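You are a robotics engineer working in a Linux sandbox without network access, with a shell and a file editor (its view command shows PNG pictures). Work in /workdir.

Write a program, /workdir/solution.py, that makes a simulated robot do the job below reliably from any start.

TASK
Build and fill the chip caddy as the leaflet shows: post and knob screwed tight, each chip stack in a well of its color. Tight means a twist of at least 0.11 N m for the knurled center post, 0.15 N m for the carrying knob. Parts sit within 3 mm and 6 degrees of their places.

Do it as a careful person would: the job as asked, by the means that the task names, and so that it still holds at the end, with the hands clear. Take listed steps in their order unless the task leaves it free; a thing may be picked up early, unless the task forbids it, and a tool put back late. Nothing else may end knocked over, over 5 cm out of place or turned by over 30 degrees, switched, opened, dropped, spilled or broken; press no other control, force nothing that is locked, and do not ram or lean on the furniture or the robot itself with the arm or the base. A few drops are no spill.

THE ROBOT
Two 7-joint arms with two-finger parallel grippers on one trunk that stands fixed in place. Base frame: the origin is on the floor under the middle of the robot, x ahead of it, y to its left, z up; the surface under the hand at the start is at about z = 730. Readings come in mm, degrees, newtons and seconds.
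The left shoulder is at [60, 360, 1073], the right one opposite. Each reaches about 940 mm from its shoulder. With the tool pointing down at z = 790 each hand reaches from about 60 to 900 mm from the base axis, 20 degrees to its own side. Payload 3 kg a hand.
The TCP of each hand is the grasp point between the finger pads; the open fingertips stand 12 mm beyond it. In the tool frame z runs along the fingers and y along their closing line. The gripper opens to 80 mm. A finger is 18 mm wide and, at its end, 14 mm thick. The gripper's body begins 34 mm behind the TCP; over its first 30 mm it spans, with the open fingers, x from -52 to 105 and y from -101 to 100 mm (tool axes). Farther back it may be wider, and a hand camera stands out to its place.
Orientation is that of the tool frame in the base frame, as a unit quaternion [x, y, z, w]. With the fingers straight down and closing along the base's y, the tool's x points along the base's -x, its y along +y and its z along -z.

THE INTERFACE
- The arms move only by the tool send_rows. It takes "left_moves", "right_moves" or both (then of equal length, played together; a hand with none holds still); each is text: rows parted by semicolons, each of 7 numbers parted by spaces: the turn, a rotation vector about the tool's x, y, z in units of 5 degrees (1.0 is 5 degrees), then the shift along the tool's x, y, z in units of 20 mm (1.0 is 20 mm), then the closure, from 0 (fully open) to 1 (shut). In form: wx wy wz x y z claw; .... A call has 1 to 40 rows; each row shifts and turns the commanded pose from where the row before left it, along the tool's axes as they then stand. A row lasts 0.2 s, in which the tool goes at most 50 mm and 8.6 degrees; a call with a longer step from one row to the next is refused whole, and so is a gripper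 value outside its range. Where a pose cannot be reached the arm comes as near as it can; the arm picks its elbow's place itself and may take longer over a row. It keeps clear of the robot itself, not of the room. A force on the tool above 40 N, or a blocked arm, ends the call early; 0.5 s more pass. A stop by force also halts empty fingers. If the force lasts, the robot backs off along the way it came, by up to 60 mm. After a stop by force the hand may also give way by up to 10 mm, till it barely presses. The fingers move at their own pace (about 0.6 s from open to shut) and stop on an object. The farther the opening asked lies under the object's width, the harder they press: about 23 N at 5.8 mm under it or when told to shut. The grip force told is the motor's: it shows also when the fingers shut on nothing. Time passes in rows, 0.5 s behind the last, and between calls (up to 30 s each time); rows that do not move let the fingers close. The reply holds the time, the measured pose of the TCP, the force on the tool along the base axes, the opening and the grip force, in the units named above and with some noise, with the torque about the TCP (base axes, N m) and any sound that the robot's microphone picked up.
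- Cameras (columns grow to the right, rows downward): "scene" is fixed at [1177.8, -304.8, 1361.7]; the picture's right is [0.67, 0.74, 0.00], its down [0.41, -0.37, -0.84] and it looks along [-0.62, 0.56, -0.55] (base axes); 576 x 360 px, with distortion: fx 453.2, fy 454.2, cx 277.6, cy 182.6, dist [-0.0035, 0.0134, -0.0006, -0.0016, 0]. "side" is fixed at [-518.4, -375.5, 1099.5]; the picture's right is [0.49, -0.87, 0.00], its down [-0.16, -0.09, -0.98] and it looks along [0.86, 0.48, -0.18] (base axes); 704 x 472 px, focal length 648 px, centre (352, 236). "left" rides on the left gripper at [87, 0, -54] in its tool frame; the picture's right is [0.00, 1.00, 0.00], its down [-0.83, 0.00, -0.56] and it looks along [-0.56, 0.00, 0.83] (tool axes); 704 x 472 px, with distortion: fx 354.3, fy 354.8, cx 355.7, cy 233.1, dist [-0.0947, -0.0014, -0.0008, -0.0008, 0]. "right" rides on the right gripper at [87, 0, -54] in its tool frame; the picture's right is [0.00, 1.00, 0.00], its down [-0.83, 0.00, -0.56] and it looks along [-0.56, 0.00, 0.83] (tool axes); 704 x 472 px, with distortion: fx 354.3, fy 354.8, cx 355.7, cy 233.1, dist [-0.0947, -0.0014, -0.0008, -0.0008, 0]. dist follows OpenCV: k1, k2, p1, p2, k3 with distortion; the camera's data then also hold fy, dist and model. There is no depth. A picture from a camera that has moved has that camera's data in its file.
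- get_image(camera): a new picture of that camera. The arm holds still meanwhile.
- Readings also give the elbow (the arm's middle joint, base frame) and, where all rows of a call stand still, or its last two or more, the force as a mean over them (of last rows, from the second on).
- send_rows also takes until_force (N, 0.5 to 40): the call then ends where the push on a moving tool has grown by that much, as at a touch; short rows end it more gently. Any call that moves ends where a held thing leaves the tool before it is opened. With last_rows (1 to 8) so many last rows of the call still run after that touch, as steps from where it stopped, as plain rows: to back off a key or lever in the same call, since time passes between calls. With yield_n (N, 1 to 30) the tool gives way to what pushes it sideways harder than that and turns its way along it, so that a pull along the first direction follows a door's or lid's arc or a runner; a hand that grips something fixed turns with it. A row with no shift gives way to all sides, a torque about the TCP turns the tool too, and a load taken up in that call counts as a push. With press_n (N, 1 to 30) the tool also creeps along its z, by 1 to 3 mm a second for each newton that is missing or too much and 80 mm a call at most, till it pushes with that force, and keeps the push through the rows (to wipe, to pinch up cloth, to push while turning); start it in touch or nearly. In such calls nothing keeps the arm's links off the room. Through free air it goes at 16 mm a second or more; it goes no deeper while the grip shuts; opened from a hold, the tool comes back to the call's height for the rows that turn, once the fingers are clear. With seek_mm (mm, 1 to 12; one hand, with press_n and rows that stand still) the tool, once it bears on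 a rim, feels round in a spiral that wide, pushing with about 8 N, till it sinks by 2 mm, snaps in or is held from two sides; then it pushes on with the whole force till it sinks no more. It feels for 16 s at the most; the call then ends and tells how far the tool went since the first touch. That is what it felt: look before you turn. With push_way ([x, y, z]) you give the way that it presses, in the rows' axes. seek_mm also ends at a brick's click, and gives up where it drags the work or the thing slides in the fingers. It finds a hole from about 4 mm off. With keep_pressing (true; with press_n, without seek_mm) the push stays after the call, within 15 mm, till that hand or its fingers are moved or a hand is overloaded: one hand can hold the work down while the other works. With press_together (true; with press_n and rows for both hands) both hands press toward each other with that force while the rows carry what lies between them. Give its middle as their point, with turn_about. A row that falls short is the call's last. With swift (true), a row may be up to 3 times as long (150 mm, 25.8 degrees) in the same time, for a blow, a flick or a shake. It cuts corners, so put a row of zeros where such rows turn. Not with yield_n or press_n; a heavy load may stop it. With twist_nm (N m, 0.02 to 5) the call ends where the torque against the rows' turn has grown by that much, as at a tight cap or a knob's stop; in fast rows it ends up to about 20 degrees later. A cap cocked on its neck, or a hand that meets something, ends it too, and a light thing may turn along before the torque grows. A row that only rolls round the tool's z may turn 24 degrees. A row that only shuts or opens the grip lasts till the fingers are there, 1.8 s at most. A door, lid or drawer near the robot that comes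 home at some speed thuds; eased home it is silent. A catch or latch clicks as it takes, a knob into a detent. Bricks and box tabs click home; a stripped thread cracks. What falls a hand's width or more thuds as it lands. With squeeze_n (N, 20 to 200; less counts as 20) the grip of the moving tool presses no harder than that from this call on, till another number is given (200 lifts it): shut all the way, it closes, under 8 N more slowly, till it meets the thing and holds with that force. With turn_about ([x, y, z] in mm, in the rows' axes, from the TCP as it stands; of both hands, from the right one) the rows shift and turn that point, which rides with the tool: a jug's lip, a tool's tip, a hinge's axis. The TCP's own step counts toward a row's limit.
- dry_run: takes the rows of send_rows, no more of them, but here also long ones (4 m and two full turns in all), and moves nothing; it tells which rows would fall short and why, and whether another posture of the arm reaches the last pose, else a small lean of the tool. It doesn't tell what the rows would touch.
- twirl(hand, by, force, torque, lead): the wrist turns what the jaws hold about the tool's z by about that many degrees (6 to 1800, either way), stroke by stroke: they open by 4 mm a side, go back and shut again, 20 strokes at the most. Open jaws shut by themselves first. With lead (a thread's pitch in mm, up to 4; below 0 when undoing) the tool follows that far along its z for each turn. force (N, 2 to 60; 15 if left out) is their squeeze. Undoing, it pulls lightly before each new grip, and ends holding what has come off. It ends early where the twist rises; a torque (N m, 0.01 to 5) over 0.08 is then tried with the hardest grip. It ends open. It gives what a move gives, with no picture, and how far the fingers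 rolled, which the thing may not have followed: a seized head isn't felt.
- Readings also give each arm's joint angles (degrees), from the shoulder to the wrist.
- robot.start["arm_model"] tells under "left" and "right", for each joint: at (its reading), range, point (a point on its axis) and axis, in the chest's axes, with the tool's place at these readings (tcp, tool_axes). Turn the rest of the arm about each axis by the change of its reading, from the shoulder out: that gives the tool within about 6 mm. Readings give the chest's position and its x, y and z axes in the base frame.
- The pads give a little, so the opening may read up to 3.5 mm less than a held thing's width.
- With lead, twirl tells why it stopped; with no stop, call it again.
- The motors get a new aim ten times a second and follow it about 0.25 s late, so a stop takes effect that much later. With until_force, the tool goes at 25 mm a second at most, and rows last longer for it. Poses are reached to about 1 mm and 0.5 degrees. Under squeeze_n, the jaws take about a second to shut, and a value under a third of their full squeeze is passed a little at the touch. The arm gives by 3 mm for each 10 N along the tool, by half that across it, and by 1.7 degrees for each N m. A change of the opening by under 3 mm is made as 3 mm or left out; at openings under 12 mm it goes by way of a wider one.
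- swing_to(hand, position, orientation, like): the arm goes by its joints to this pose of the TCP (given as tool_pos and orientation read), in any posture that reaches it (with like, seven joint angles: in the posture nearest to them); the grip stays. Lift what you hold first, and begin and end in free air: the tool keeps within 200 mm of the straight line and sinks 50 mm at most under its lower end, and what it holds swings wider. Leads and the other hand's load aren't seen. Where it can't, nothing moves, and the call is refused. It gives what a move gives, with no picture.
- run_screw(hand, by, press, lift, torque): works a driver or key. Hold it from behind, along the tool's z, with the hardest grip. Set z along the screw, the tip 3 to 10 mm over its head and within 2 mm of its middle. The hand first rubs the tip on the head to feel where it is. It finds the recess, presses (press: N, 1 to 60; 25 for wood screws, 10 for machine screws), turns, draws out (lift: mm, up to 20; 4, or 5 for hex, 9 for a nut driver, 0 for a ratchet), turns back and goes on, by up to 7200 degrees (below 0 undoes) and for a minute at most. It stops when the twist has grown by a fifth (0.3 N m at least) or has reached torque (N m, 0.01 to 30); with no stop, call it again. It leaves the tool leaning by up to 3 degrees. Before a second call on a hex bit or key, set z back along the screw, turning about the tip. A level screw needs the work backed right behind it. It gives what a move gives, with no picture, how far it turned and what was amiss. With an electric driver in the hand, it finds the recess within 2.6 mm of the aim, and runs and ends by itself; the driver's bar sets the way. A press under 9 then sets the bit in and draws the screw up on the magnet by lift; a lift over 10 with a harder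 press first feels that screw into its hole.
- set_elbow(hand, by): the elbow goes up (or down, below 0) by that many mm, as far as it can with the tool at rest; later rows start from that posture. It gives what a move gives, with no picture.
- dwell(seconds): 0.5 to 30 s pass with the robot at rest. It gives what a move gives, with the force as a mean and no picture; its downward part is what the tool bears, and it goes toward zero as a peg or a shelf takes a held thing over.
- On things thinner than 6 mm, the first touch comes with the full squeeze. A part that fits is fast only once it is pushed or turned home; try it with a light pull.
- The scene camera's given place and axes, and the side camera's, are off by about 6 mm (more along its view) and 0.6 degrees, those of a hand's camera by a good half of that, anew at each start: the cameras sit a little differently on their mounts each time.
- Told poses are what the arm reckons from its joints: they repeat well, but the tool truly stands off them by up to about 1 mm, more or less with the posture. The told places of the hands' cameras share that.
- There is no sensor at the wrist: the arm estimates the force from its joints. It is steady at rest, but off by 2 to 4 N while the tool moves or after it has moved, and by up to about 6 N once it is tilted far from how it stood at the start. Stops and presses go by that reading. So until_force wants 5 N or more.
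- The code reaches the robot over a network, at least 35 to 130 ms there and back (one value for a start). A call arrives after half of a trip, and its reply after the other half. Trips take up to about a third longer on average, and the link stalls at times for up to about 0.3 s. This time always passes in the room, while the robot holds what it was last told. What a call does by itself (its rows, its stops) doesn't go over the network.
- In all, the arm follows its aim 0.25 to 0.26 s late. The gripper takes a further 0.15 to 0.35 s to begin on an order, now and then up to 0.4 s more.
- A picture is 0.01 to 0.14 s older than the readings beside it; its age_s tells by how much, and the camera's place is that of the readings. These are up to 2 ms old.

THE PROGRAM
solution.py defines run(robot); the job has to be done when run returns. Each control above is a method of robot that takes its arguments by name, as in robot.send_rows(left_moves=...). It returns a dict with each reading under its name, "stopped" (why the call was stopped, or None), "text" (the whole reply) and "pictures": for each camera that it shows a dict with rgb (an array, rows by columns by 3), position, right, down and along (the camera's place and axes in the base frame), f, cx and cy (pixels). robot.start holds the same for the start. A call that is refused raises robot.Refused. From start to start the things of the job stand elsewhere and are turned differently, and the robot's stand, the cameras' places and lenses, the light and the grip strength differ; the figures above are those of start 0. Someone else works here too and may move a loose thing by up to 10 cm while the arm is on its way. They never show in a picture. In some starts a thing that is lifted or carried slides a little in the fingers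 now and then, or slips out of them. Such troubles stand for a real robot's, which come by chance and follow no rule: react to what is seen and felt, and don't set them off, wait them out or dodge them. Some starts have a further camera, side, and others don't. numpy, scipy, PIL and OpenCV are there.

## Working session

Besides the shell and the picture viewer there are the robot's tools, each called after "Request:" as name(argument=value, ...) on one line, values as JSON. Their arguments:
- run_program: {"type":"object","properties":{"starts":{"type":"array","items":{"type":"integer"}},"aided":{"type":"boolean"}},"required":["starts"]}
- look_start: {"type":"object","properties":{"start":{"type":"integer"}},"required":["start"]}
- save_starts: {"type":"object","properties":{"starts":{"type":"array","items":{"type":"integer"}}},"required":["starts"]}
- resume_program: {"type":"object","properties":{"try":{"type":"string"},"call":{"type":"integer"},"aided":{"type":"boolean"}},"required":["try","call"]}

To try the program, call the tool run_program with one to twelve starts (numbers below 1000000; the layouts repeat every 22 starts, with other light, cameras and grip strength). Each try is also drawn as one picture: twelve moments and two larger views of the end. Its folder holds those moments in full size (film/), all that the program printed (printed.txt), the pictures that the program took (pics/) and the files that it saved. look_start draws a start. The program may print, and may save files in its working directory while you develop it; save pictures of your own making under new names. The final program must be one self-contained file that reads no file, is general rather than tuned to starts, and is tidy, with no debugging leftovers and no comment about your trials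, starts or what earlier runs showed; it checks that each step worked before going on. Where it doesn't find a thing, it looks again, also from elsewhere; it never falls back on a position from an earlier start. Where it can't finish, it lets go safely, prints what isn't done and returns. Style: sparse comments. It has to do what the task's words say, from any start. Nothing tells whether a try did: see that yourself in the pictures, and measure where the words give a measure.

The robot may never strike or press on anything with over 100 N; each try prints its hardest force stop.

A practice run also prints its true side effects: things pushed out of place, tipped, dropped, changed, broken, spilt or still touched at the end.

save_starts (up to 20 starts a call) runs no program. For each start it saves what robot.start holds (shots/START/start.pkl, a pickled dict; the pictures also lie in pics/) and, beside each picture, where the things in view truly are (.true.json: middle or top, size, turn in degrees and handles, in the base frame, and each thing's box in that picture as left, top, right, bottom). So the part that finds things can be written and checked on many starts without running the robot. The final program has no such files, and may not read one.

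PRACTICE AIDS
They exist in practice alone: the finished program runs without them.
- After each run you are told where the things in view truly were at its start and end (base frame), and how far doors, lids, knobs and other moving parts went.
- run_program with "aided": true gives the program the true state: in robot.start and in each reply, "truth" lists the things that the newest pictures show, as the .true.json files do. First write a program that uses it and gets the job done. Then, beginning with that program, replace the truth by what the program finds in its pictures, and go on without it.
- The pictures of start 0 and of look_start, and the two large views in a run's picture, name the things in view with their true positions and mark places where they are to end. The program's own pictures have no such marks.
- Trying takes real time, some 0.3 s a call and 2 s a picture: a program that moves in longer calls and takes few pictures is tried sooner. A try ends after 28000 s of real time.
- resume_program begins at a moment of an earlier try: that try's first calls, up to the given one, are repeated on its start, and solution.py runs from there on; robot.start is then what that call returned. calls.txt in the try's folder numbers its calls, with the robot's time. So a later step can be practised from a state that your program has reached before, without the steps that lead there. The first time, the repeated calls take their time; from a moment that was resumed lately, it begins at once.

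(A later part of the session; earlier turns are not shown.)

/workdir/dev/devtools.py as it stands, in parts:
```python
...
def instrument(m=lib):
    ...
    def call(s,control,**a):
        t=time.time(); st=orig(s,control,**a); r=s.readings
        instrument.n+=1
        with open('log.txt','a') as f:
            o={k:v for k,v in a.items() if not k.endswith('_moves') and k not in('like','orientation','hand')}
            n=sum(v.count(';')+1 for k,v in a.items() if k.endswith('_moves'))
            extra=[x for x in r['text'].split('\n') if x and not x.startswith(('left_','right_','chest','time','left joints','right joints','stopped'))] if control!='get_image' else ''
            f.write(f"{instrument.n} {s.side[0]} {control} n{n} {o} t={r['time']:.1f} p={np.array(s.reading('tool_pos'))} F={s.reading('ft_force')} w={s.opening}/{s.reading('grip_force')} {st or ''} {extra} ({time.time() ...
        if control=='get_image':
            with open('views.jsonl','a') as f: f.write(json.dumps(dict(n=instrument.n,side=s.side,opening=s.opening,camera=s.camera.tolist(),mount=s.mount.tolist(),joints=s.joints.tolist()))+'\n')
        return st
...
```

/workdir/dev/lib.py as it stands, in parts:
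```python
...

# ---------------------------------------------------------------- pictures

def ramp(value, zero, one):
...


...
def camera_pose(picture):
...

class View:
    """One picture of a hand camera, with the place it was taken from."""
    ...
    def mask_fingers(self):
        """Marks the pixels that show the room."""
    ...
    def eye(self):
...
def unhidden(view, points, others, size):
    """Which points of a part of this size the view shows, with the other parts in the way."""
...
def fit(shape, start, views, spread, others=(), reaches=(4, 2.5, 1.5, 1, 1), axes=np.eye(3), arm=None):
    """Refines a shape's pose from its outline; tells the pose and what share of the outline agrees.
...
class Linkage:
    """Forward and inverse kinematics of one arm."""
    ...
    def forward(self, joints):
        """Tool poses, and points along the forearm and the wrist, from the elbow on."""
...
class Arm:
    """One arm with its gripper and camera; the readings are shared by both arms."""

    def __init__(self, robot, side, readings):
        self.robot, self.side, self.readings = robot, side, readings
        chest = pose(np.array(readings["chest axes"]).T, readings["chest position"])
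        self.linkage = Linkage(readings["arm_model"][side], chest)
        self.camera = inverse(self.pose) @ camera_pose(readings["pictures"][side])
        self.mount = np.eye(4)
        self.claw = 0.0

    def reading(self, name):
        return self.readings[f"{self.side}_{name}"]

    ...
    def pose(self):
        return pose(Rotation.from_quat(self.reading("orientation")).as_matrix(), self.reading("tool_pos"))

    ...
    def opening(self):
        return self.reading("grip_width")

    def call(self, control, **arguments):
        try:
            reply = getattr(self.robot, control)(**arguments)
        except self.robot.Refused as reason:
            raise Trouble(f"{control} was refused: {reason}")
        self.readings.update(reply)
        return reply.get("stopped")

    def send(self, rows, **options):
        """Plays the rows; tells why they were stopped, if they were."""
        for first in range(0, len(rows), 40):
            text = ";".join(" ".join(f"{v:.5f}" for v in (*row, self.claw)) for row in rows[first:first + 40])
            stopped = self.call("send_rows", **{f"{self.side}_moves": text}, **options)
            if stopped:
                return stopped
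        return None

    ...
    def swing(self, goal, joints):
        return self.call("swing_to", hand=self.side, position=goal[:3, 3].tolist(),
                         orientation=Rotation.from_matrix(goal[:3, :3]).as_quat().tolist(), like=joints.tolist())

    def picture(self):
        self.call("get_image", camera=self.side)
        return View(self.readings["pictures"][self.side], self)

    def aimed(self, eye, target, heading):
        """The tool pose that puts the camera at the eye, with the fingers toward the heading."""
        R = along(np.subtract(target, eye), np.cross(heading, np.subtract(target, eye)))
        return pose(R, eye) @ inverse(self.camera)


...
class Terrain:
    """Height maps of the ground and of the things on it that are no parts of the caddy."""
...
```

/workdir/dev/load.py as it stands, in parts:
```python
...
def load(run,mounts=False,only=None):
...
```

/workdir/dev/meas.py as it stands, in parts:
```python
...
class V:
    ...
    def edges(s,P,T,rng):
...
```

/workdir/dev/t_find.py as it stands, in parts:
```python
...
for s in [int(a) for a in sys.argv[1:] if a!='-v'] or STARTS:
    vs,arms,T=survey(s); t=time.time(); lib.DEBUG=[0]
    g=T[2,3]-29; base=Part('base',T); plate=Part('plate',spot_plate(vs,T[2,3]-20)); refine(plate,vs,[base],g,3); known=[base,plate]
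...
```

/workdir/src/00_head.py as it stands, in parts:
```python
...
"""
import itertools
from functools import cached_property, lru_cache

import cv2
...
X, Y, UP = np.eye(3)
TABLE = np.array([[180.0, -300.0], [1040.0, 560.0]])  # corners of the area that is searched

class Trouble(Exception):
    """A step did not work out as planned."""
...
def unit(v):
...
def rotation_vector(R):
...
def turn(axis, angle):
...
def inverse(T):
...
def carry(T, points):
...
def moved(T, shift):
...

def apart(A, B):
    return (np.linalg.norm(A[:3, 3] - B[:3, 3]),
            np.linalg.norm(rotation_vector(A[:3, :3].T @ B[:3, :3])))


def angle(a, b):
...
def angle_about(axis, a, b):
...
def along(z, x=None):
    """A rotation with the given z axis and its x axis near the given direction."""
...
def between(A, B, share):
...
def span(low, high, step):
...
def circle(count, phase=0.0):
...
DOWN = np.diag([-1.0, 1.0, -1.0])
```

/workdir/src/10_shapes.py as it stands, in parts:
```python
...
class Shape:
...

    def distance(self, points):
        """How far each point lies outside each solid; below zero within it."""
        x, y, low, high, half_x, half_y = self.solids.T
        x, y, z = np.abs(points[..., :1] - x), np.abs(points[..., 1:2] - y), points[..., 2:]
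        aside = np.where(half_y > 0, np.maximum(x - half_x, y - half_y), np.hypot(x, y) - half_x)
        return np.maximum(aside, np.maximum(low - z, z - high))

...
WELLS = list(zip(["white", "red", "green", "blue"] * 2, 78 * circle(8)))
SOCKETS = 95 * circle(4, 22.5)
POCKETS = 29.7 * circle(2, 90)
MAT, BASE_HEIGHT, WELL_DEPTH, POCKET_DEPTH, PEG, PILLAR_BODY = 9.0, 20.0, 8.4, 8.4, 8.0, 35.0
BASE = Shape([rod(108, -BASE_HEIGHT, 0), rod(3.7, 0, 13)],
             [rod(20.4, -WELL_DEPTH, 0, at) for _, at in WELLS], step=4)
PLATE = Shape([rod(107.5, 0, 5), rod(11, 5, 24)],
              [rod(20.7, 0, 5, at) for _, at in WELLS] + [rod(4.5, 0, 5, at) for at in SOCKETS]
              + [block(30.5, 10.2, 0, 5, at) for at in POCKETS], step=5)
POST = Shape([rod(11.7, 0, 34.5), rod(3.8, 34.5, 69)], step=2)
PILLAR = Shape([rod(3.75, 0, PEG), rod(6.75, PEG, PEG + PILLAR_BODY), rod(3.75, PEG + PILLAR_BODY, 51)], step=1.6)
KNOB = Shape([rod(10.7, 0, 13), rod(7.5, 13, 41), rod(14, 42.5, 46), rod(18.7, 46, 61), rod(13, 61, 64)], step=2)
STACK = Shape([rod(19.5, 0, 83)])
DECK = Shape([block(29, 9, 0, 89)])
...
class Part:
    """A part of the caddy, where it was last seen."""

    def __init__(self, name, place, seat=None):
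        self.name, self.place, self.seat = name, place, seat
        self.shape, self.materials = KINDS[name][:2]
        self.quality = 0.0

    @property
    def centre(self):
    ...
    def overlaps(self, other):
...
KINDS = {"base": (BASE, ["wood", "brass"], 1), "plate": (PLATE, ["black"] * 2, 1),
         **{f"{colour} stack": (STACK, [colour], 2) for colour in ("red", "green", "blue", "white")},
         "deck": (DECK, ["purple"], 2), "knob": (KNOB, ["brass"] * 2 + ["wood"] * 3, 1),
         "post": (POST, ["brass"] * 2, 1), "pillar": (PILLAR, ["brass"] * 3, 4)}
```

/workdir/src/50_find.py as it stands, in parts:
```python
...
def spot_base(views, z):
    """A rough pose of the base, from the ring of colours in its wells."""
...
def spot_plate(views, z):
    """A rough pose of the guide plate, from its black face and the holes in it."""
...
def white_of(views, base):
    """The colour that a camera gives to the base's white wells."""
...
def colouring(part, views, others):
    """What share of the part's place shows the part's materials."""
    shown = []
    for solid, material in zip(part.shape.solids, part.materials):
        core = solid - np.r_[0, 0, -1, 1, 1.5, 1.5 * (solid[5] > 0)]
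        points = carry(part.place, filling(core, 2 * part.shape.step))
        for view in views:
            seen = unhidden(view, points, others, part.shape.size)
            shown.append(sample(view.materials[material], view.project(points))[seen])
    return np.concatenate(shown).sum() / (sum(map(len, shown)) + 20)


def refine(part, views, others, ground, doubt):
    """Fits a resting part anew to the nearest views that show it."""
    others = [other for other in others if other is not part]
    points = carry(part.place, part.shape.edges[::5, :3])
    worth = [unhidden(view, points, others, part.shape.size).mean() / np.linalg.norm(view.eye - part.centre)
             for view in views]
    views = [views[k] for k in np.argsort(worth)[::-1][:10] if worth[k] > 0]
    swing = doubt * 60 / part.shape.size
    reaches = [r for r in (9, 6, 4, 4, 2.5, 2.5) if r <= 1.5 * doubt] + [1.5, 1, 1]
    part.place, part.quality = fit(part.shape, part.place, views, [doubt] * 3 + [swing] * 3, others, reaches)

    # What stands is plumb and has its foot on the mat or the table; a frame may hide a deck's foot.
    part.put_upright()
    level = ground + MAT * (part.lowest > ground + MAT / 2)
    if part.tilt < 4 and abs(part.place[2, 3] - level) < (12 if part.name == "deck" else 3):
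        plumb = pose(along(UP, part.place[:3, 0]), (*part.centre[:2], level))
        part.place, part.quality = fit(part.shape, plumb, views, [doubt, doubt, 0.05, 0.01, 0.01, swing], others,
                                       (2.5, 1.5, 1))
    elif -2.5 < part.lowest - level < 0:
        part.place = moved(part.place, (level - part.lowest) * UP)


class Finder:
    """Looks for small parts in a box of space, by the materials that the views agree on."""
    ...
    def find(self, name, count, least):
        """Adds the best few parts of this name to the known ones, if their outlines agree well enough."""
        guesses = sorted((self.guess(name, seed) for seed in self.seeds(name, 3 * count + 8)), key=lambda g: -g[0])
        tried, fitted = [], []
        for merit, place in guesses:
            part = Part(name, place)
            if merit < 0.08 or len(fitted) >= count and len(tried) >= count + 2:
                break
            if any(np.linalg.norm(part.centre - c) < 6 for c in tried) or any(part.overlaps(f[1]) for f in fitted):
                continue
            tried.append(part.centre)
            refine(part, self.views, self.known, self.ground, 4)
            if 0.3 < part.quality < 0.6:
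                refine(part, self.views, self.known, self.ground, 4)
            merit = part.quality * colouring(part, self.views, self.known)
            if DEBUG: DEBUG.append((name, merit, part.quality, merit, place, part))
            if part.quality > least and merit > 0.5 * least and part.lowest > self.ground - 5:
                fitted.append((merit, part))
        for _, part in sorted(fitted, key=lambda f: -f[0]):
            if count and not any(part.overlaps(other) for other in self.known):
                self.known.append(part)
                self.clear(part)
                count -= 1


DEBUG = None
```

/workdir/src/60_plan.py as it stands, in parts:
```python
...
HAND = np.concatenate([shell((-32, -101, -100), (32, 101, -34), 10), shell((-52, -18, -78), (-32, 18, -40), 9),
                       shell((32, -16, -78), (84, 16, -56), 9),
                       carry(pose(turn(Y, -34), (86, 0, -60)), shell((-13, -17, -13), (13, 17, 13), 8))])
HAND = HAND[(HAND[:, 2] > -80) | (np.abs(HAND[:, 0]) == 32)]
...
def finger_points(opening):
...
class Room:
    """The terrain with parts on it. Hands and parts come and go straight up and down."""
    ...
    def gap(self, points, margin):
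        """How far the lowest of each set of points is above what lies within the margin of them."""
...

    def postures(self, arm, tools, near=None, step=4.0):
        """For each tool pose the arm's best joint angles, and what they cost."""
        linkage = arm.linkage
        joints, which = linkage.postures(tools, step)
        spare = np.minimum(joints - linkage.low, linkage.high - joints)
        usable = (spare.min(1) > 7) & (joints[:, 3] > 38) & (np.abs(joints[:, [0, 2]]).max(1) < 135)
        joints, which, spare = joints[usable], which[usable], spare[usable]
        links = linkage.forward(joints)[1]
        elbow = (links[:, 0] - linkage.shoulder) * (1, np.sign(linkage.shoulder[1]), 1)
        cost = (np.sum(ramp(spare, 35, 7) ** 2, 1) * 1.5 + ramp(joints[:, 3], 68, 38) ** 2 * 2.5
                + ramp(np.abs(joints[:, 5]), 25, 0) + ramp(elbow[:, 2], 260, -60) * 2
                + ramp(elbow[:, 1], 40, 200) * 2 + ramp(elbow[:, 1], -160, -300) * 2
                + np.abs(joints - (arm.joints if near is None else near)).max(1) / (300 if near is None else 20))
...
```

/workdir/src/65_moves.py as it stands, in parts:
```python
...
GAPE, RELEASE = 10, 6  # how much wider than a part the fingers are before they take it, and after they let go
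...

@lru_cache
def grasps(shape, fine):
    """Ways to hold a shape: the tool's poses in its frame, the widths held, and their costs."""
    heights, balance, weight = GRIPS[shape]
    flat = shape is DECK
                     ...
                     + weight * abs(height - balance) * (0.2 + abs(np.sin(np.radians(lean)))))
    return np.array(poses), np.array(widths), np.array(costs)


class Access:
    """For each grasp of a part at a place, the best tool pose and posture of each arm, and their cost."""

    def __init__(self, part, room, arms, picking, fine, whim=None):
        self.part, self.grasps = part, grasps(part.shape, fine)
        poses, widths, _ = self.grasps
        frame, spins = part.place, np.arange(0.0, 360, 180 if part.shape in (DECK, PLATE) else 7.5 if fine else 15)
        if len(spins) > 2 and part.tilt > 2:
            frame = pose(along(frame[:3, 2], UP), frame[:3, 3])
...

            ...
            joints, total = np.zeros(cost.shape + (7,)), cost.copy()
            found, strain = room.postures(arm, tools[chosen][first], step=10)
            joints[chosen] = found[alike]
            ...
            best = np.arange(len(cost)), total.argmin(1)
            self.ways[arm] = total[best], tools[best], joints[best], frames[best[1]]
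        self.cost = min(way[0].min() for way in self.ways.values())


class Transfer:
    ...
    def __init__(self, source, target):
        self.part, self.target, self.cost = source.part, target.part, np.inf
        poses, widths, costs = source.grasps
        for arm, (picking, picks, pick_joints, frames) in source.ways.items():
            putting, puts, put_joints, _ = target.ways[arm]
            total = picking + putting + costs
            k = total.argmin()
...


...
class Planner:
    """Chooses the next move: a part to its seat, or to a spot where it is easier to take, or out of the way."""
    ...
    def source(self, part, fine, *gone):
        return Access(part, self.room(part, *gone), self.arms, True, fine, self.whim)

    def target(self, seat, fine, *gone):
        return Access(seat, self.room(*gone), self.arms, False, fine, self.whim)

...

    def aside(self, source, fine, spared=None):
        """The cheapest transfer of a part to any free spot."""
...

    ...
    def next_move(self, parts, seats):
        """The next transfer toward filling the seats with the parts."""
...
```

View /workdir/v/m.png

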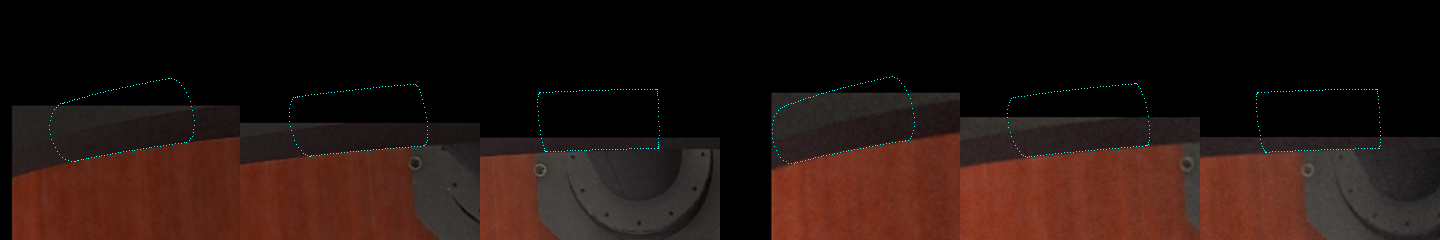

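```bash
cd /workdir && python3 - <<'E'
p='/workdir/src/00_head.py'; s=open(p).read()
s=s.replace("import itertools\n","import itertools\nfrom collections import namedtuple\n")
s=s.replace("[[180.0, -300.0]","[[200.0, -300.0]")
s=s.replace('''def apart(A, B):
    return (np.linalg.norm(A[:3, 3] - B[:3, 3]),
            np.linalg.norm(rotation_vector(A[:3, :3].T @ B[:3, :3])))
''','''def apart(A, B):
    """The distance and the angle between two poses."""
    return np.array([np.linalg.norm(A[:3, 3] - B[:3, 3]), np.linalg.norm(rotation_vector(A[:3, :3].T @ B[:3, :3]))])
''')
open(p,'w').write(s)

p='/workdir/src/10_shapes.py'; s=open(p).read()
s=s.replace('''    def distance(self, points):
        return self.shape.distance(carry(inverse(self.place), points)).min(-1)
''','''    def offset(self, place):
        """How far the part's middle is from where it would be at this place, and by what angle it is turned."""
        own, other = self.place[:3, :3], place[:3, :3]
        swing = angle(own[:, 2], other[:, 2])
        if self.shape in (DECK, PLATE):
            swing = max(swing, 90 - abs(90 - angle(own[:, 0], other[:, 0])))
        return np.array([np.linalg.norm(self.centre - carry(place, self.shape.middle[None])[0]), swing])

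    def distance(self, points):
        return self.shape.distance(carry(inverse(self.place), points)).min(-1)
''')
s=s.replace('''    """A part of the caddy, where it was last seen."""''','''    """A part of the caddy, where it was last seen; its seat is its pose on the base, once it is there."""''')
open(p,'w').write(s)

p='/workdir/src/50_find.py'; s=open(p).read()
s=s.replace('''def refine(part, views, others, ground, doubt):
    """Fits a resting part anew to the nearest views that show it."""
    others = [other for other in others if other is not part]
    points = carry(part.place, part.shape.edges[::5, :3])
    worth = [unhidden(view, points, others, part.shape.size).mean() / np.linalg.norm(view.eye - part.centre)
             for view in views]
''','''def sightings(part, views, others):
    """What share of the part each view shows."""
    points, others = carry(part.place, part.shape.edges[::5, :3]), [other for other in others if other is not part]
    return np.array([unhidden(view, points, others, part.shape.size).mean() for view in views])


def refine(part, views, others, ground, doubt):
    """Fits a resting part anew to the nearest views that show it."""
    others = [other for other in others if other is not part]
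    worth = sightings(part, views, others) / [np.linalg.norm(view.eye - part.centre) for view in views]
''')
s=s.replace('''    shown = []
    for solid, material''','''    shown, others = [], [other for other in others if other is not part]
    for solid, material''')
s=s.replace('''            merit = part.quality * colouring(part, self.views, self.known)
            if DEBUG: DEBUG.append((name, merit, part.quality, merit, place, part))
''','''            merit = (part.quality * colouring(part, self.views, self.known)
                     * ramp(sightings(part, self.views, self.known).sum(), 1, 3))
''')
s=s.replace("\n\nDEBUG = None\n","")
open(p,'w').write(s)

# postures move to the arm
p='/workdir/src/60_plan.py'; s=open(p).read()
s=s[:s.index("    def postures(self")].rstrip()+"\n"
open(p,'w').write(s)
E
cat > src/40_arm.py <<'E'
# ---------------------------------------------------------------- arm control

class Arm:
    """One arm with its gripper and camera; the readings are shared by both arms."""

    def __init__(self, robot, side, readings):
        self.robot, self.side, self.readings = robot, side, readings
        chest = pose(np.array(readings["chest axes"]).T, readings["chest position"])
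        self.linkage = Linkage(readings["arm_model"][side], chest)
        self.camera = inverse(self.pose) @ camera_pose(readings["pictures"][side])
        self.mount, self.white = np.eye(4), None
        self.claw, self.load, self.grasp = 0.0, None, None

    def reading(self, name):
        return self.readings[f"{self.side}_{name}"]

    @property
    def pose(self):
        return pose(Rotation.from_quat(self.reading("orientation")).as_matrix(), self.reading("tool_pos"))

    @property
    def joints(self):
        return np.array(self.reading("joint angles"))

    @property
    def opening(self):
        return self.reading("grip_width")

    def postures(self, tools, room=None, near=None, step=4.0):
        """For each tool pose the best joint angles, and what they cost."""
        linkage = self.linkage
        joints, which = linkage.postures(tools, step)
        spare = np.minimum(joints - linkage.low, linkage.high - joints)
        least = np.array([7, 7, 7, 7, 7, 7, 7]) if near is None else 2
        usable = (spare > least).all(1) & (joints[:, 3] > 38 - 6 * (near is not None)) & (np.abs(joints[:, [0, 2]]) < 135).all(1)
        joints, which, spare = joints[usable], which[usable], spare[usable]
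        links = linkage.forward(joints)[1]
        elbow = (links[:, 0] - linkage.shoulder) * (1, np.sign(linkage.shoulder[1]), 1)
        cost = (np.sum(ramp(spare, 35, 7) ** 2, 1) * 1.5 + ramp(joints[:, 3], 68, 38) ** 2 * 2.5
                + ramp(np.abs(joints[:, 5]), 25, 0) + ramp(elbow[:, 2], 260, -60) * 2
                + ramp(elbow[:, 1], 40, 200) * 2 + ramp(elbow[:, 1], -160, -300) * 2
                + np.abs(joints - (self.joints if near is None else near)).max(1) / (300 if near is None else 12))
        if room:
            cost[room.gap(links, 44) < (62 if near is None else 52)] = np.inf
        order = np.lexsort((cost, which))
        reached, first = np.unique(which[order], return_index=True)
        best, costs = np.zeros((len(tools), 7)), np.full(len(tools), np.inf)
        best[reached], costs[reached] = joints[order[first]], cost[order[first]]
        return best, costs

    def call(self, control, **arguments):
        try:
            reply = getattr(self.robot, control)(**arguments)
        except self.robot.Refused as reason:
            raise Trouble(f"{control} was refused: {reason}")
        self.readings.update(reply)
        if self.load:
            self.load.place = self.pose @ inverse(self.grasp)
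            if self.opening < 3 or self.reading("grip_force") < 3:
                name, self.load = self.load.name, None
                raise Trouble(f"the {name} slipped out of the hand")
        return reply.get("stopped")

    def send(self, rows, **options):
        """Plays the rows; tells why they were stopped, if they were."""
        for first in range(0, len(rows), 40):
            text = ";".join(" ".join(f"{v:.5f}" for v in (*row, self.claw)) for row in rows[first:first + 40])
            stopped = self.call("send_rows", **{f"{self.side}_moves": text}, **options)
            if stopped:
                return stopped
        return None

    def move(self, goal, step=30.0, gently=0.0, **options):
        """Goes straight to the goal, over the last so many mm in short rows."""
        start = self.pose
        distance, swing = apart(start, goal)
        slow = min(gently / max(distance, 1e-6), 1)
        shares = np.unique(np.r_[span(0, 1 - slow, 1 / max(distance / step, swing / 6, 1)),
                                 span(1 - slow, 1, 1 / max(distance / 1.6, swing / 6, 1))])
        path = between(start, goal, shares)
        steps = inverse(path[:-1]) @ path[1:]
        return self.send(np.c_[rotation_vector(steps[:, :3, :3]) / 5, steps[:, :3, 3] / 20], **options)

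    def go(self, goal, within=4.0, step=30.0):
        """Goes through free air to the goal, and makes up for what the joints lag behind."""
        for _ in range(4):
            stopped = self.move(goal, step)
            if stopped or apart(self.pose, goal)[0] < within:
                break
        if stopped or np.any(apart(self.pose, goal) > (4, 3)):
            raise Trouble(f"the {self.side} hand did not get where it was sent")

    def feel(self, goal, enough, step=5.0, gently=12.0):
        """Goes toward the goal till it bears on something; tells whether it got within so many mm of it."""
        short = np.inf
        for _ in range(4):
            self.move(goal, step, gently, until_force=6)
            before, short = short, apart(self.pose, goal)[0]
            if short < enough or before - short < 1:
                break
        return short < enough

    def hold(self, rows=1, **options):
        return self.send(np.zeros((rows, 6)), **options)

    def open_to(self, width):
        self.claw, self.load = float(np.clip(1 - width / 80, 0, 1)), None
        if abs(self.opening - width) > 1:
            self.hold()

    def swing(self, goal, joints):
        stopped = self.call("swing_to", hand=self.side, position=goal[:3, 3].tolist(),
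                            orientation=Rotation.from_matrix(goal[:3, :3]).as_quat().tolist(), like=joints.tolist())
        if stopped:
            raise Trouble(f"the {self.side} arm was stopped on its way")

    def picture(self):
        self.call("get_image", camera=self.side)
        return View(self.readings["pictures"][self.side], self)

    def aimed(self, eye, target, heading):
        """The tool pose that puts the camera at the eye, with the fingers toward the heading."""
        R = along(np.subtract(target, eye), np.cross(heading, np.subtract(target, eye)))
        return pose(R, eye) @ inverse(self.camera)
E
python3 - <<'E'
p='/workdir/src/65_moves.py'; s=open(p).read()
s=s.replace('''@lru_cache
def grasps(shape, fine):
    """Ways to hold a shape: the tool's poses in its frame, the widths held, and their costs."""
''','''# Ways to hold a part: the tool's poses in its frame, the widths held, their costs, and the step of turns about its axis.
Grasps = namedtuple("Grasps", "poses widths costs step")


@lru_cache
def grasps_of(shape, fine):
''')
s=s.replace("return np.array(poses), np.array(widths), np.array(costs)","return Grasps(np.array(poses), np.array(widths), np.array(costs), 7.5 if fine else 15)")
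s=s.replace('''    def __init__(self, part, room, arms, picking, fine, whim=None):
        self.part, self.grasps = part, grasps(part.shape, fine)
        poses, widths, _ = self.grasps
        frame, spins = part.place, np.arange(0.0, 360, 180 if part.shape in (DECK, PLATE) else 7.5 if fine else 15)
''','''    def __init__(self, part, room, arms, picking, grasps, whim=None):
        self.part, self.grasps = part, grasps
        poses, widths, _, step = grasps
        frame, spins = part.place, np.arange(0.0, 360, 180 if part.shape in (DECK, PLATE) else step)
''')
s=s.replace("room.postures(arm, tools[chosen][first], step=10)","arm.postures(tools[chosen][first], room, step=10)")
s=s.replace("total[best], tools[best], joints[best], frames[best[1]]","total[best], tools[best], joints[best]")
s=s.replace('''        poses, widths, costs = source.grasps
        for arm, (picking, picks, pick_joints, frames) in source.ways.items():
            putting, puts, put_joints, _ = target.ways[arm]
''','''        poses, widths, costs, _ = source.grasps
        for arm, (picking, picks, pick_joints) in source.ways.items():
            putting, puts, put_joints = target.ways[arm]
''')
s=s.replace("self.arms, True, fine, self.whim)","self.arms, True, grasps_of(part.shape, fine), self.whim)")
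s=s.replace("self.arms, False, fine, self.whim)","self.arms, False, grasps_of(seat.shape, fine), self.whim)")
s=s.replace('''    def aside(self, source, fine, spared=None):''','''    def placing(self, arm, targets):
        """For the part as the arm holds it: the first of the targets that it can go to, the tool's pose and joints."""
        part = arm.load
        held = Grasps(arm.grasp[None], np.array([arm.opening]), np.zeros(1), 7.5)
        rests = (rest for lying in (False, True) for rest in self.rests(part, lying, 5))
        for target in itertools.chain(targets, rests):
            (cost,), (tool,), (joints,) = Access(target, self.room(part), [arm], False, held).ways[arm]
            if np.isfinite(cost):
                return target, tool, joints
        raise Trouble(f"there is no place to put the {part.name}")

    def aside(self, source, fine, spared=None):''')
open(p,'w').write(s)
E
cat > src/70_job.py <<'E'
# ---------------------------------------------------------------- the job

def seats_of(name, height, places=((0, 0, 0),)):
    return [(name, pose(p=at + height * UP)) for at in places]


def wells_of(*colours):
    return [(f"{colour} stack", pose(p=at - WELL_DEPTH * UP)) for colour, at in WELLS if colour in colours]


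# The steps of the leaflet: the parts of each, with their poses on the base.
STEPS = [seats_of("post", 0), seats_of("pillar", -PEG, SOCKETS), seats_of("plate", PILLAR_BODY),
         seats_of("deck", -POCKET_DEPTH, POCKETS), wells_of("red", "white"), wells_of("blue", "green"),
         seats_of("knob", 59)]

# How far above its seat a part first meets the caddy, and below what height it has gone in.
ENTRIES = {POST: (13, 9), PILLAR: (8, 3.5), PLATE: (34, 3.5), DECK: (48.4, 3.5), STACK: (48.4, 3.5), KNOB: (10, 7)}

# The twist for each screwed part, well above what counts as tight, and the height at which it is held for that.
SCREWS = {POST: (0.2, 27), KNOB: (0.26, 53.5)}

PARKS = {"left": (330, 360, 1290), "right": (380, -450, 1100)}
HOVER = 70


class Job:
    def __init__(self, robot):
        readings = dict(robot.start)
        self.left, self.right = self.arms = [Arm(robot, side, readings) for side in ("left", "right")]
        self.parts, self.tight = [], []
        self.terrain = self.ground = None
        self.setbacks = self.surveys = 0

    @property
    def base(self):
        return self.parts[0]

    @property
    def planner(self):
        return Planner(self.terrain, self.parts, self.arms, self.setbacks)

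    def vacancies(self, step):
        return [Part(name, self.base.place @ seat, seat) for name, seat in step
                if not any(part.seat is seat for part in self.parts)]

    def slack(self, step):
        """The parts of this step that are on their threads but not yet tight."""
        return [part for part in self.parts for _, seat in step
                if part.seat is seat and part.shape in SCREWS and part not in self.tight]

    # ------------------------------------------------------------ getting about

    def clear_path(self, arm, room, stops):
        """Whether the arm stays clear of everything while its joints go straight from stop to stop."""
        points = np.concatenate([HAND[::2], finger_points(round(arm.opening))[::3]])
        if arm.load:
            points = np.concatenate([points, carry(inverse(arm.grasp), arm.load.shape.edges[::3, :3])])
        for start, end in zip(stops, stops[1:]):
            tools, links = arm.linkage.forward(np.linspace(start, end, int(np.abs(end - start).max() / 1.5) + 2))
            path = tools[:, :3, 3]
            stray = np.linalg.norm(np.cross(path - path[0], unit(path[-1] - path[0] + 0.01)), axis=1).max()
            if (room.gap(carry(tools, points), 16).min() < 22 or room.gap(links, 44).min() < 62
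                    or stray > 160 or path[:, 2].min() < min(path[[0, -1], 2]) - 35):
                return False
        return True

    def travel(self, arm, goal, joints=None):
        """Brings the hand to a pose in free air: straight up, over everything, and straight down."""
        room = self.terrain and Room(self.terrain, [part for part in self.parts if part is not arm.load])
        if joints is None:
            (joints,), (cost,) = arm.postures(goal[None], room)
            if not np.isfinite(cost):
                raise Trouble(f"the {arm.side} hand cannot reach that pose")
        if not room:
            return arm.swing(goal, joints)

        heights = self.ground + np.array([0, 100, 125, 150, 180, 220, 270, 330])
        ups, downs = (np.array([moved(end, max(z - end[2, 3], 0) * UP) for z in heights]) for end in (arm.pose, goal))
        (starts, leaving), (ends, arriving) = arm.postures(ups, room, arm.joints, 2), arm.postures(downs, room, joints, 2)
        starts[ups[:, 2, 3] < arm.pose[2, 3] + 1] = arm.joints
        ways = [(i, i) for i in range(len(heights))] + list(itertools.permutations(range(len(heights)), 2))
        middle = pose(DOWN, (480, 0.55 * arm.linkage.shoulder[1], self.ground + 330))
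        for via, (i, j) in itertools.product((False, True), ways):
            stops = [starts[i], *([arm.postures(middle[None])[0][0]] if via else []), ends[j]]
            if np.isfinite(arriving[j]) and starts[i].any() and self.clear_path(arm, room, stops):
                break
        else:
            raise Trouble(f"there is no clear way for the {arm.side} hand")
        if ups[i][2, 3] > arm.pose[2, 3] + 1:
            arm.go(ups[i])
        if via:
            arm.swing(middle, stops[1])
        arm.swing(downs[j], ends[j])
        if downs[j][2, 3] > goal[2, 3] + 1:
            arm.go(goal)

    def park(self, arm):
        goal = pose(DOWN, PARKS[arm.side])
        if apart(arm.pose, goal)[0] > 10:
            self.travel(arm, goal)

    def make_room_for(self, arm):
        self.park(self.right if arm is self.left else self.left)

    # ------------------------------------------------------------ looking

    def pictures(self, arm, stations):
        """Pictures from those of the stations (eye, target, heading) that the arm can get to."""
        views = []
        for station in stations:
            try:
                self.travel(arm, arm.aimed(*station))
            except Trouble:
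                continue
            views.append(arm.picture())
        return views

    def glances(self, arm, point, count):
        """Pictures of a point from above, from sides as far apart as the arm allows."""
        outward = unit((point - arm.linkage.shoulder) * (1, 1, 0))
        turns = turn(UP, np.arange(0.0, 360, 30)) @ DOWN
        R = np.concatenate([turn(np.cross(outward, UP), lean) @ turns for lean in (0, 25)])
        tools = pose(R, point - 125 * R[:, :, 2])
        room = Room(self.terrain, self.parts)
        joints, cost = arm.postures(tools, room)
        cost[room.gap(carry(tools, np.concatenate([HAND, finger_points(80)])), 16) < 15] = np.inf
        eyes, views = (tools @ arm.camera)[:, :3, 3], []
        while len(views) < count and np.isfinite(cost.min()):
            k = cost.argmin()
            self.travel(arm, tools[k], joints[k])
            views.append(arm.picture())
            cost += 4 * ramp(np.linalg.norm(eyes - eyes[k], axis=1), 140, 0)
        return views

    def survey(self):
        """Looks over the whole table and brings the places of all parts up to date."""
        left, right = self.arms
        shift = np.array([(0, 0, 0), (25, -30, -25), (-20, -15, -10)][self.surveys % 3])
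        self.surveys += 1
        rows = ((310, (330, 200, 70)), (480, (-20, 100, 220, 340)), (640, (330, 210, 90)))
        self.make_room_for(left)
        left.open_to(80)
        views = self.pictures(left, [(shift + (x, y, 1140), (x + 110, y, 740), X) for x, ys in rows for y in ys]
                              + [(shift + (880, y, 1130), (820, y, 740), -X) for y in (130, 240, 350)])
        self.find_caddy(views)
        centre = self.base.place[:3, 3]
        views += self.pictures(left, [(centre + eye, centre, heading) for eye, heading in (
            ((0, 20, 280), -Y), ((0, 0, 280), X), ((-150, 0, 230), X), ((-40, -150, 230), Y + 0.3 * X))])
        self.calibrate(left, views)

        self.make_room_for(right)
        right.open_to(80)
        more = self.pictures(right, [(centre + eye, centre, heading) for eye, heading in (
            ((-80, -80, 260), X), ((-150, -60, 230), X), ((-40, -170, 230), Y + 0.3 * X))]
            + [(shift + (x, -130, 1080), (x + 110, -50, 740), X) for x in (500, 660)]
            + [(shift + (870, y, 1080), (810, y + 60, 740), -X) for y in (-130, -20)])
        self.calibrate(right, more)
        self.take_stock(views + more)
        self.terrain = Terrain(views + more, self.ground, self.parts)

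    def find_caddy(self, views):
        """Finds the base, wherever it stands now."""
        if self.parts and self.track_caddy(views, 4):
            return
        level = self.base.place[2, 3] if self.parts else TABLE_HEIGHT + MAT + BASE_HEIGHT
        self.parts = self.parts or [Part("base", None, np.eye(4))]
        guide = self.guide
        rough = spot_base(views, level) if guide is self.base else spot_plate(views, level + PILLAR_BODY)
        if guide.place is not None and guide.place[:3, 0] @ rough[:3, 0] < 0:
            rough = rough @ pose(turn(UP, 180))
        place, _ = fit(guide.shape, rough, views, [10, 10, 3, 0.01, 0.01, 5], reaches=(8, 5, 3))
        self.set_caddy(place @ inverse(guide.seat))
        if self.ground and not self.track_caddy(views, 3):
            raise Trouble("the base was not found")

    def calibrate(self, arm, views):
        """Learns from the base's outline how a camera sits on its hand, and from its wells the camera's white."""
        if arm.white is None:
            doubt = 5 if arm is self.left else 1
            place, quality = fit(BASE, self.base.place, views, [doubt, doubt, doubt / 2, 0.01, 0.01, doubt / 3],
                                 reaches=(6, 4, 3, 2, 1.2, 1, 1), arm=arm)
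            if quality < 0.4:
                arm.mount = np.eye(4)
                raise Trouble("the base was not found")
            arm.white = white_of(views, place)
            for view in views:
                view.mask_fingers()
            if arm is self.left:
                self.base.place, self.ground = place, place[2, 3] - BASE_HEIGHT - MAT

    @property
    def guide(self):
        """The part that shows best where the caddy stands."""
        return next((part for part in self.parts if part.shape is PLATE and part.seat is not None), self.base)

    def set_caddy(self, place):
        change = self.base.place is not None and place @ inverse(self.base.place)
        for part in self.parts:
            if part.seat is not None:
                part.place = place if part is self.base else change @ part.place

    def track_caddy(self, views, doubt):
        """Follows small shifts of the caddy; tells whether it was seen."""
        guide = self.guide
        others = [part for part in self.parts if part is not guide and part is not self.base]
        reaches = [r for r in (12, 9, 6, 4, 2.5) if r <= 1.5 * doubt] + [1.5, 1, 1]
        place, guide.quality = fit(guide.shape, guide.place, views, [doubt, doubt, 0.5, 0.01, 0.01, doubt / 1.5],
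                                   others, reaches)
        if guide.quality > 0.4:
            self.set_caddy(place @ inverse(guide.place) @ self.base.place)
        return guide.quality > 0.4

    def is_there(self, part, views, doubt):
        """Fits the part anew, if the views show it near its place."""
        before = part.place
        refine(part, views, self.parts, self.ground, doubt)
        if part.quality > 0.42 and part.quality * colouring(part, views, self.parts) > 0.2:
            return True
        part.place = before
        return False

    def is_seated(self, seat, views):
        """Whether the views show a part of the right kind in this seat."""
        home = self.base.place @ seat.seat
        others = [part for part in self.parts if part.seat is not seat.seat and not part.overlaps(seat)]
        raised = 4 * (seat.shape in SCREWS and seat not in self.tight)
        seat.place, seat.quality = fit(seat.shape, moved(home, raised * UP), views, [1.5, 1.5, 3, 1.5, 1.5, 1.5],
                                       others, (4, 2.5, 1.5, 1, 1))
        off = seat.centre - carry(home, seat.shape.middle[None])[0]
        return (seat.quality > 0.42 and seat.quality * colouring(seat, views, others) > 0.2 and seat.offset(home)[1] < 5
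                and np.hypot(*off[:2]) < 2.6 and off[2] < ENTRIES[seat.shape][1])

    def take_stock(self, views):
        """Keeps the parts that are still where they were, and looks for the others."""
        for part in self.parts[1:]:
            if part.seat is None:
                there = self.is_there(part, views, 3)
            else:
                there = self.guide is not self.base and part.shape in (POST, PILLAR) or self.is_seated(part, views)
            if not there:
                self.parts.remove(part)
        for step in STEPS:
            self.parts += [seat for seat in self.vacancies(step) if self.missing(seat.name) and self.is_seated(seat, views)]
            if self.vacancies(step):
                break
        if self.missing("plate"):
            plate = Part("plate", spot_plate(views, self.ground + MAT))
            if self.is_there(plate, views, 4):
                self.parts.append(plate)
        for least in (0.56, 0.5, 0.45):
            names = [name for name in KINDS if self.missing(name) and name != "plate"]
            if names:
                finder = Finder(views, TABLE, self.ground, self.parts, names)
                for name in names:
                    finder.find(name, self.missing(name), least)
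        for part in self.parts:
            if part.seat is None:
                refine(part, views, self.parts, self.ground, 1.5)

    def missing(self, name):
        return KINDS[name][2] - sum(part.name == name for part in self.parts)

    def check_surroundings(self, view):
        """Makes sure that the loose parts which the view shows well have not been moved."""
        for part in self.parts:
            if (part.seat is None and part is not view.arm.load and np.linalg.norm(part.centre - view.eye) < 320
                    and sightings(part, [view], self.parts)[0] > 0.7 and colouring(part, [view], self.parts) < 0.15):
                raise Trouble(f"the {part.name} is no longer where it was")

    def track_load(self, view):
        """Finds how the held part sits between the fingers."""
        arm, part = view.arm, view.arm.load
        others = [other for other in self.parts if other is not part]
        start, axes = view.tool @ inverse(arm.grasp), view.tool[:3, :3]
        place, part.quality = fit(part.shape, start, [view], [2, 0.5, 2, 0.7, 2, 1.5], others, (2.5, 1.5, 1, 0.7), axes)
        if part.quality < 0.6:
            for slide, swing in itertools.product((0, 6, 13), (0, -12, 12)):
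                trial = moved(view.tool @ pose(turn(Y, swing)) @ inverse(arm.grasp), -slide * UP)
                found = fit(part.shape, trial, [view], [5, 0.5, 5, 0.7, 10, 2], others, (6, 4, 2.5, 1.5, 1, 0.7), axes)
                if found[1] > part.quality + 0.08:
                    place, part.quality = found
        if part.quality > 0.35:
            arm.grasp, part.place = inverse(place) @ view.tool, place

    # ------------------------------------------------------------ handling

    def reach_for(self, arm, part, tool, joints, width):
        """Puts the open fingers around a part; tells the tool's pose there, or None if the part has shifted."""
        self.make_room_for(arm)
        self.travel(arm, moved(tool, HOVER * UP), joints)
        arm.open_to(80)
        view, before = arm.picture(), part.place
        if not self.is_there(part, [view], 2.5) and not self.is_there(part, self.glances(arm, part.centre, 3), 5):
            raise Trouble(f"the {part.name} is no longer where it was")
        self.check_surroundings(view)
        if np.any(part.offset(before) > (5, 7)):
            return None
        tool = part.place @ inverse(before) @ tool
        if np.any(apart(arm.pose, view.tool) > 3):
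            self.travel(arm, moved(tool, HOVER * UP), joints)
        arm.claw = 1 - (width + GAPE) / 80
        arm.go(moved(tool, HOVER * UP))
        arm.open_to(width + GAPE)
        if not arm.feel(tool, 2.5):
            raise Trouble(f"the hand met something on its way to the {part.name}")
        return tool

    def take(self, transfer):
        """Picks up the part; tells whether it did."""
        arm, part = transfer.arm, transfer.part
        tool = self.reach_for(arm, part, transfer.pick, transfer.pick_joints, transfer.width)
        if tool is None:
            return False
        arm.open_to(0)
        if abs(arm.opening - transfer.width) > 4:
            arm.open_to(transfer.width + GAPE)
            raise Trouble(f"the fingers did not get hold of the {part.name}")
        arm.load, arm.grasp = part, transfer.grasp @ inverse(tool) @ arm.pose
        arm.go(moved(arm.pose, 35 * UP), step=10)
        self.track_load(arm.picture())
        return True

    def tool_for(self, arm, target):
        """The tool's pose, near its present one, that has the held part at the target."""
        now, goal = arm.pose @ inverse(arm.grasp), target.place
        spin = angle_about(goal[:3, 2], goal[:3, 0], now[:3, 0])
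        return goal @ pose(turn(UP, 180 * round(spin / 180) if target.shape in (DECK, PLATE) else spin)) @ arm.grasp

    def put(self, arm, target, tool=None, joints=None):
        """Puts the held part in a seat or on a free spot, or, if it now sits too badly for that, on another spot."""
        part = arm.load
        for _ in range(4):
            if tool is None:
                target, tool, joints = self.planner.placing(arm, [target] if target else [])
            entry, inside = ENTRIES[part.shape] if target.seat is not None else (0, 3)
            self.travel(arm, moved(tool, (entry + 20) * UP), joints)
            view, planned = arm.picture(), tool
            self.track_load(view)
            if target.seat is not None:
                if not self.track_caddy([view], 1.5) and not self.track_caddy([view], 8):
                    raise Trouble("the caddy is no longer where it was")
                target.place = self.base.place @ target.seat
            self.check_surroundings(view)
            tool = self.tool_for(arm, target)
            if np.any(apart(tool, planned) > (7, 5)):
                tool = None
            elif self.lower(arm, tool, entry, inside, target.seat is not None):
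                break
        else:
            raise Trouble(f"the {part.name} did not go into its place")
        arm.open_to(arm.opening + RELEASE)
        arm.go(moved(arm.pose, HOVER * UP), step=15)
        arm.open_to(80)
        self.confirm(arm, part, target)

    def lower(self, arm, tool, entry, inside, searching):
        """Lowers the held part till it bears; on a rim, tries a little to each side. Tells whether it went in."""
        arm.go(moved(tool, (entry + 4) * UP), within=0.25)
        for offset in np.concatenate([np.zeros((1, 3)), 0.8 * circle(6), 1.6 * circle(8, 15)])[:15 if searching else 1]:
            if offset.any():
                arm.go(moved(tool, offset + (arm.pose[2, 3] - tool[2, 3] + 2) * UP), within=0.3)
            if arm.feel(moved(tool, offset - 4 * UP), 4 + inside, gently=60):
                return True
        arm.go(moved(arm.pose, (tool[2, 3] + entry + 20 - arm.pose[2, 3]) * UP), step=10)
        return False

    def confirm(self, arm, part, target):
        """Makes sure that a part that was let go is where it should be."""
        part.seat = target.seat
        for look in (lambda: [arm.picture()], lambda: self.glances(arm, part.centre, 3)):
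            views = look()
            if target.seat is None:
                if self.is_there(part, views, 4):
                    return
            elif self.track_caddy(views, 2) and self.is_seated(part, views):
                return
        raise Trouble(f"the {part.name} did not stay where it was put")

    def tighten(self, part):
        raise NotImplementedError

    # ------------------------------------------------------------ the steps

    def advance(self, step):
        """Makes one move toward finishing a step."""
        seats = self.vacancies(step)
        if not seats:
            return self.tighten(self.slack(step)[0])
        parts = [part for part in self.parts if part.seat is None and any(part.name == seat.name for seat in seats)]
        if not parts:
            raise Trouble(f"the {seats[0].name} was not found")
        transfer = self.planner.next_move(parts, seats)
        if self.take(transfer):
            self.put(transfer.arm, transfer.target, transfer.put, transfer.put_joints)
E
sed -i 's/^TABLE = np.array(\(.*\))  # corners of the area that is searched/TABLE = np.array(\1)  # corners of the area that is searched\nTABLE_HEIGHT = 730.0/' src/00_head.py
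python3 dev/build.py && cd dev && python3 -c "import lib" && sed -i 's/; lib.DEBUG=\[0\]//; /rej=\[d for/d; /min accepted/d; /if .-v. in sys.argv:/d; /for d in lib.DEBUG/d' t_find.py && (python3 t_find.py 34 > /tmp/f1.txt &) ; python3 t_find.py 43; sleep 2; cat /tmp/f1.txt; (python3 t_plan.py 22 23 24 25 26 27 28 29 30 31 32 > /tmp/p1.txt 2>&1 &); (python3 t_plan.py 33 34 35 36 37 38 39 40 41 42 43 > /tmp/p2.txt 2>&1 &)
```

```text
passes 1 43 18 t 2.8 18.1 24.1 
passes 1 34 18 t 2.6 18.1 24.1 
```

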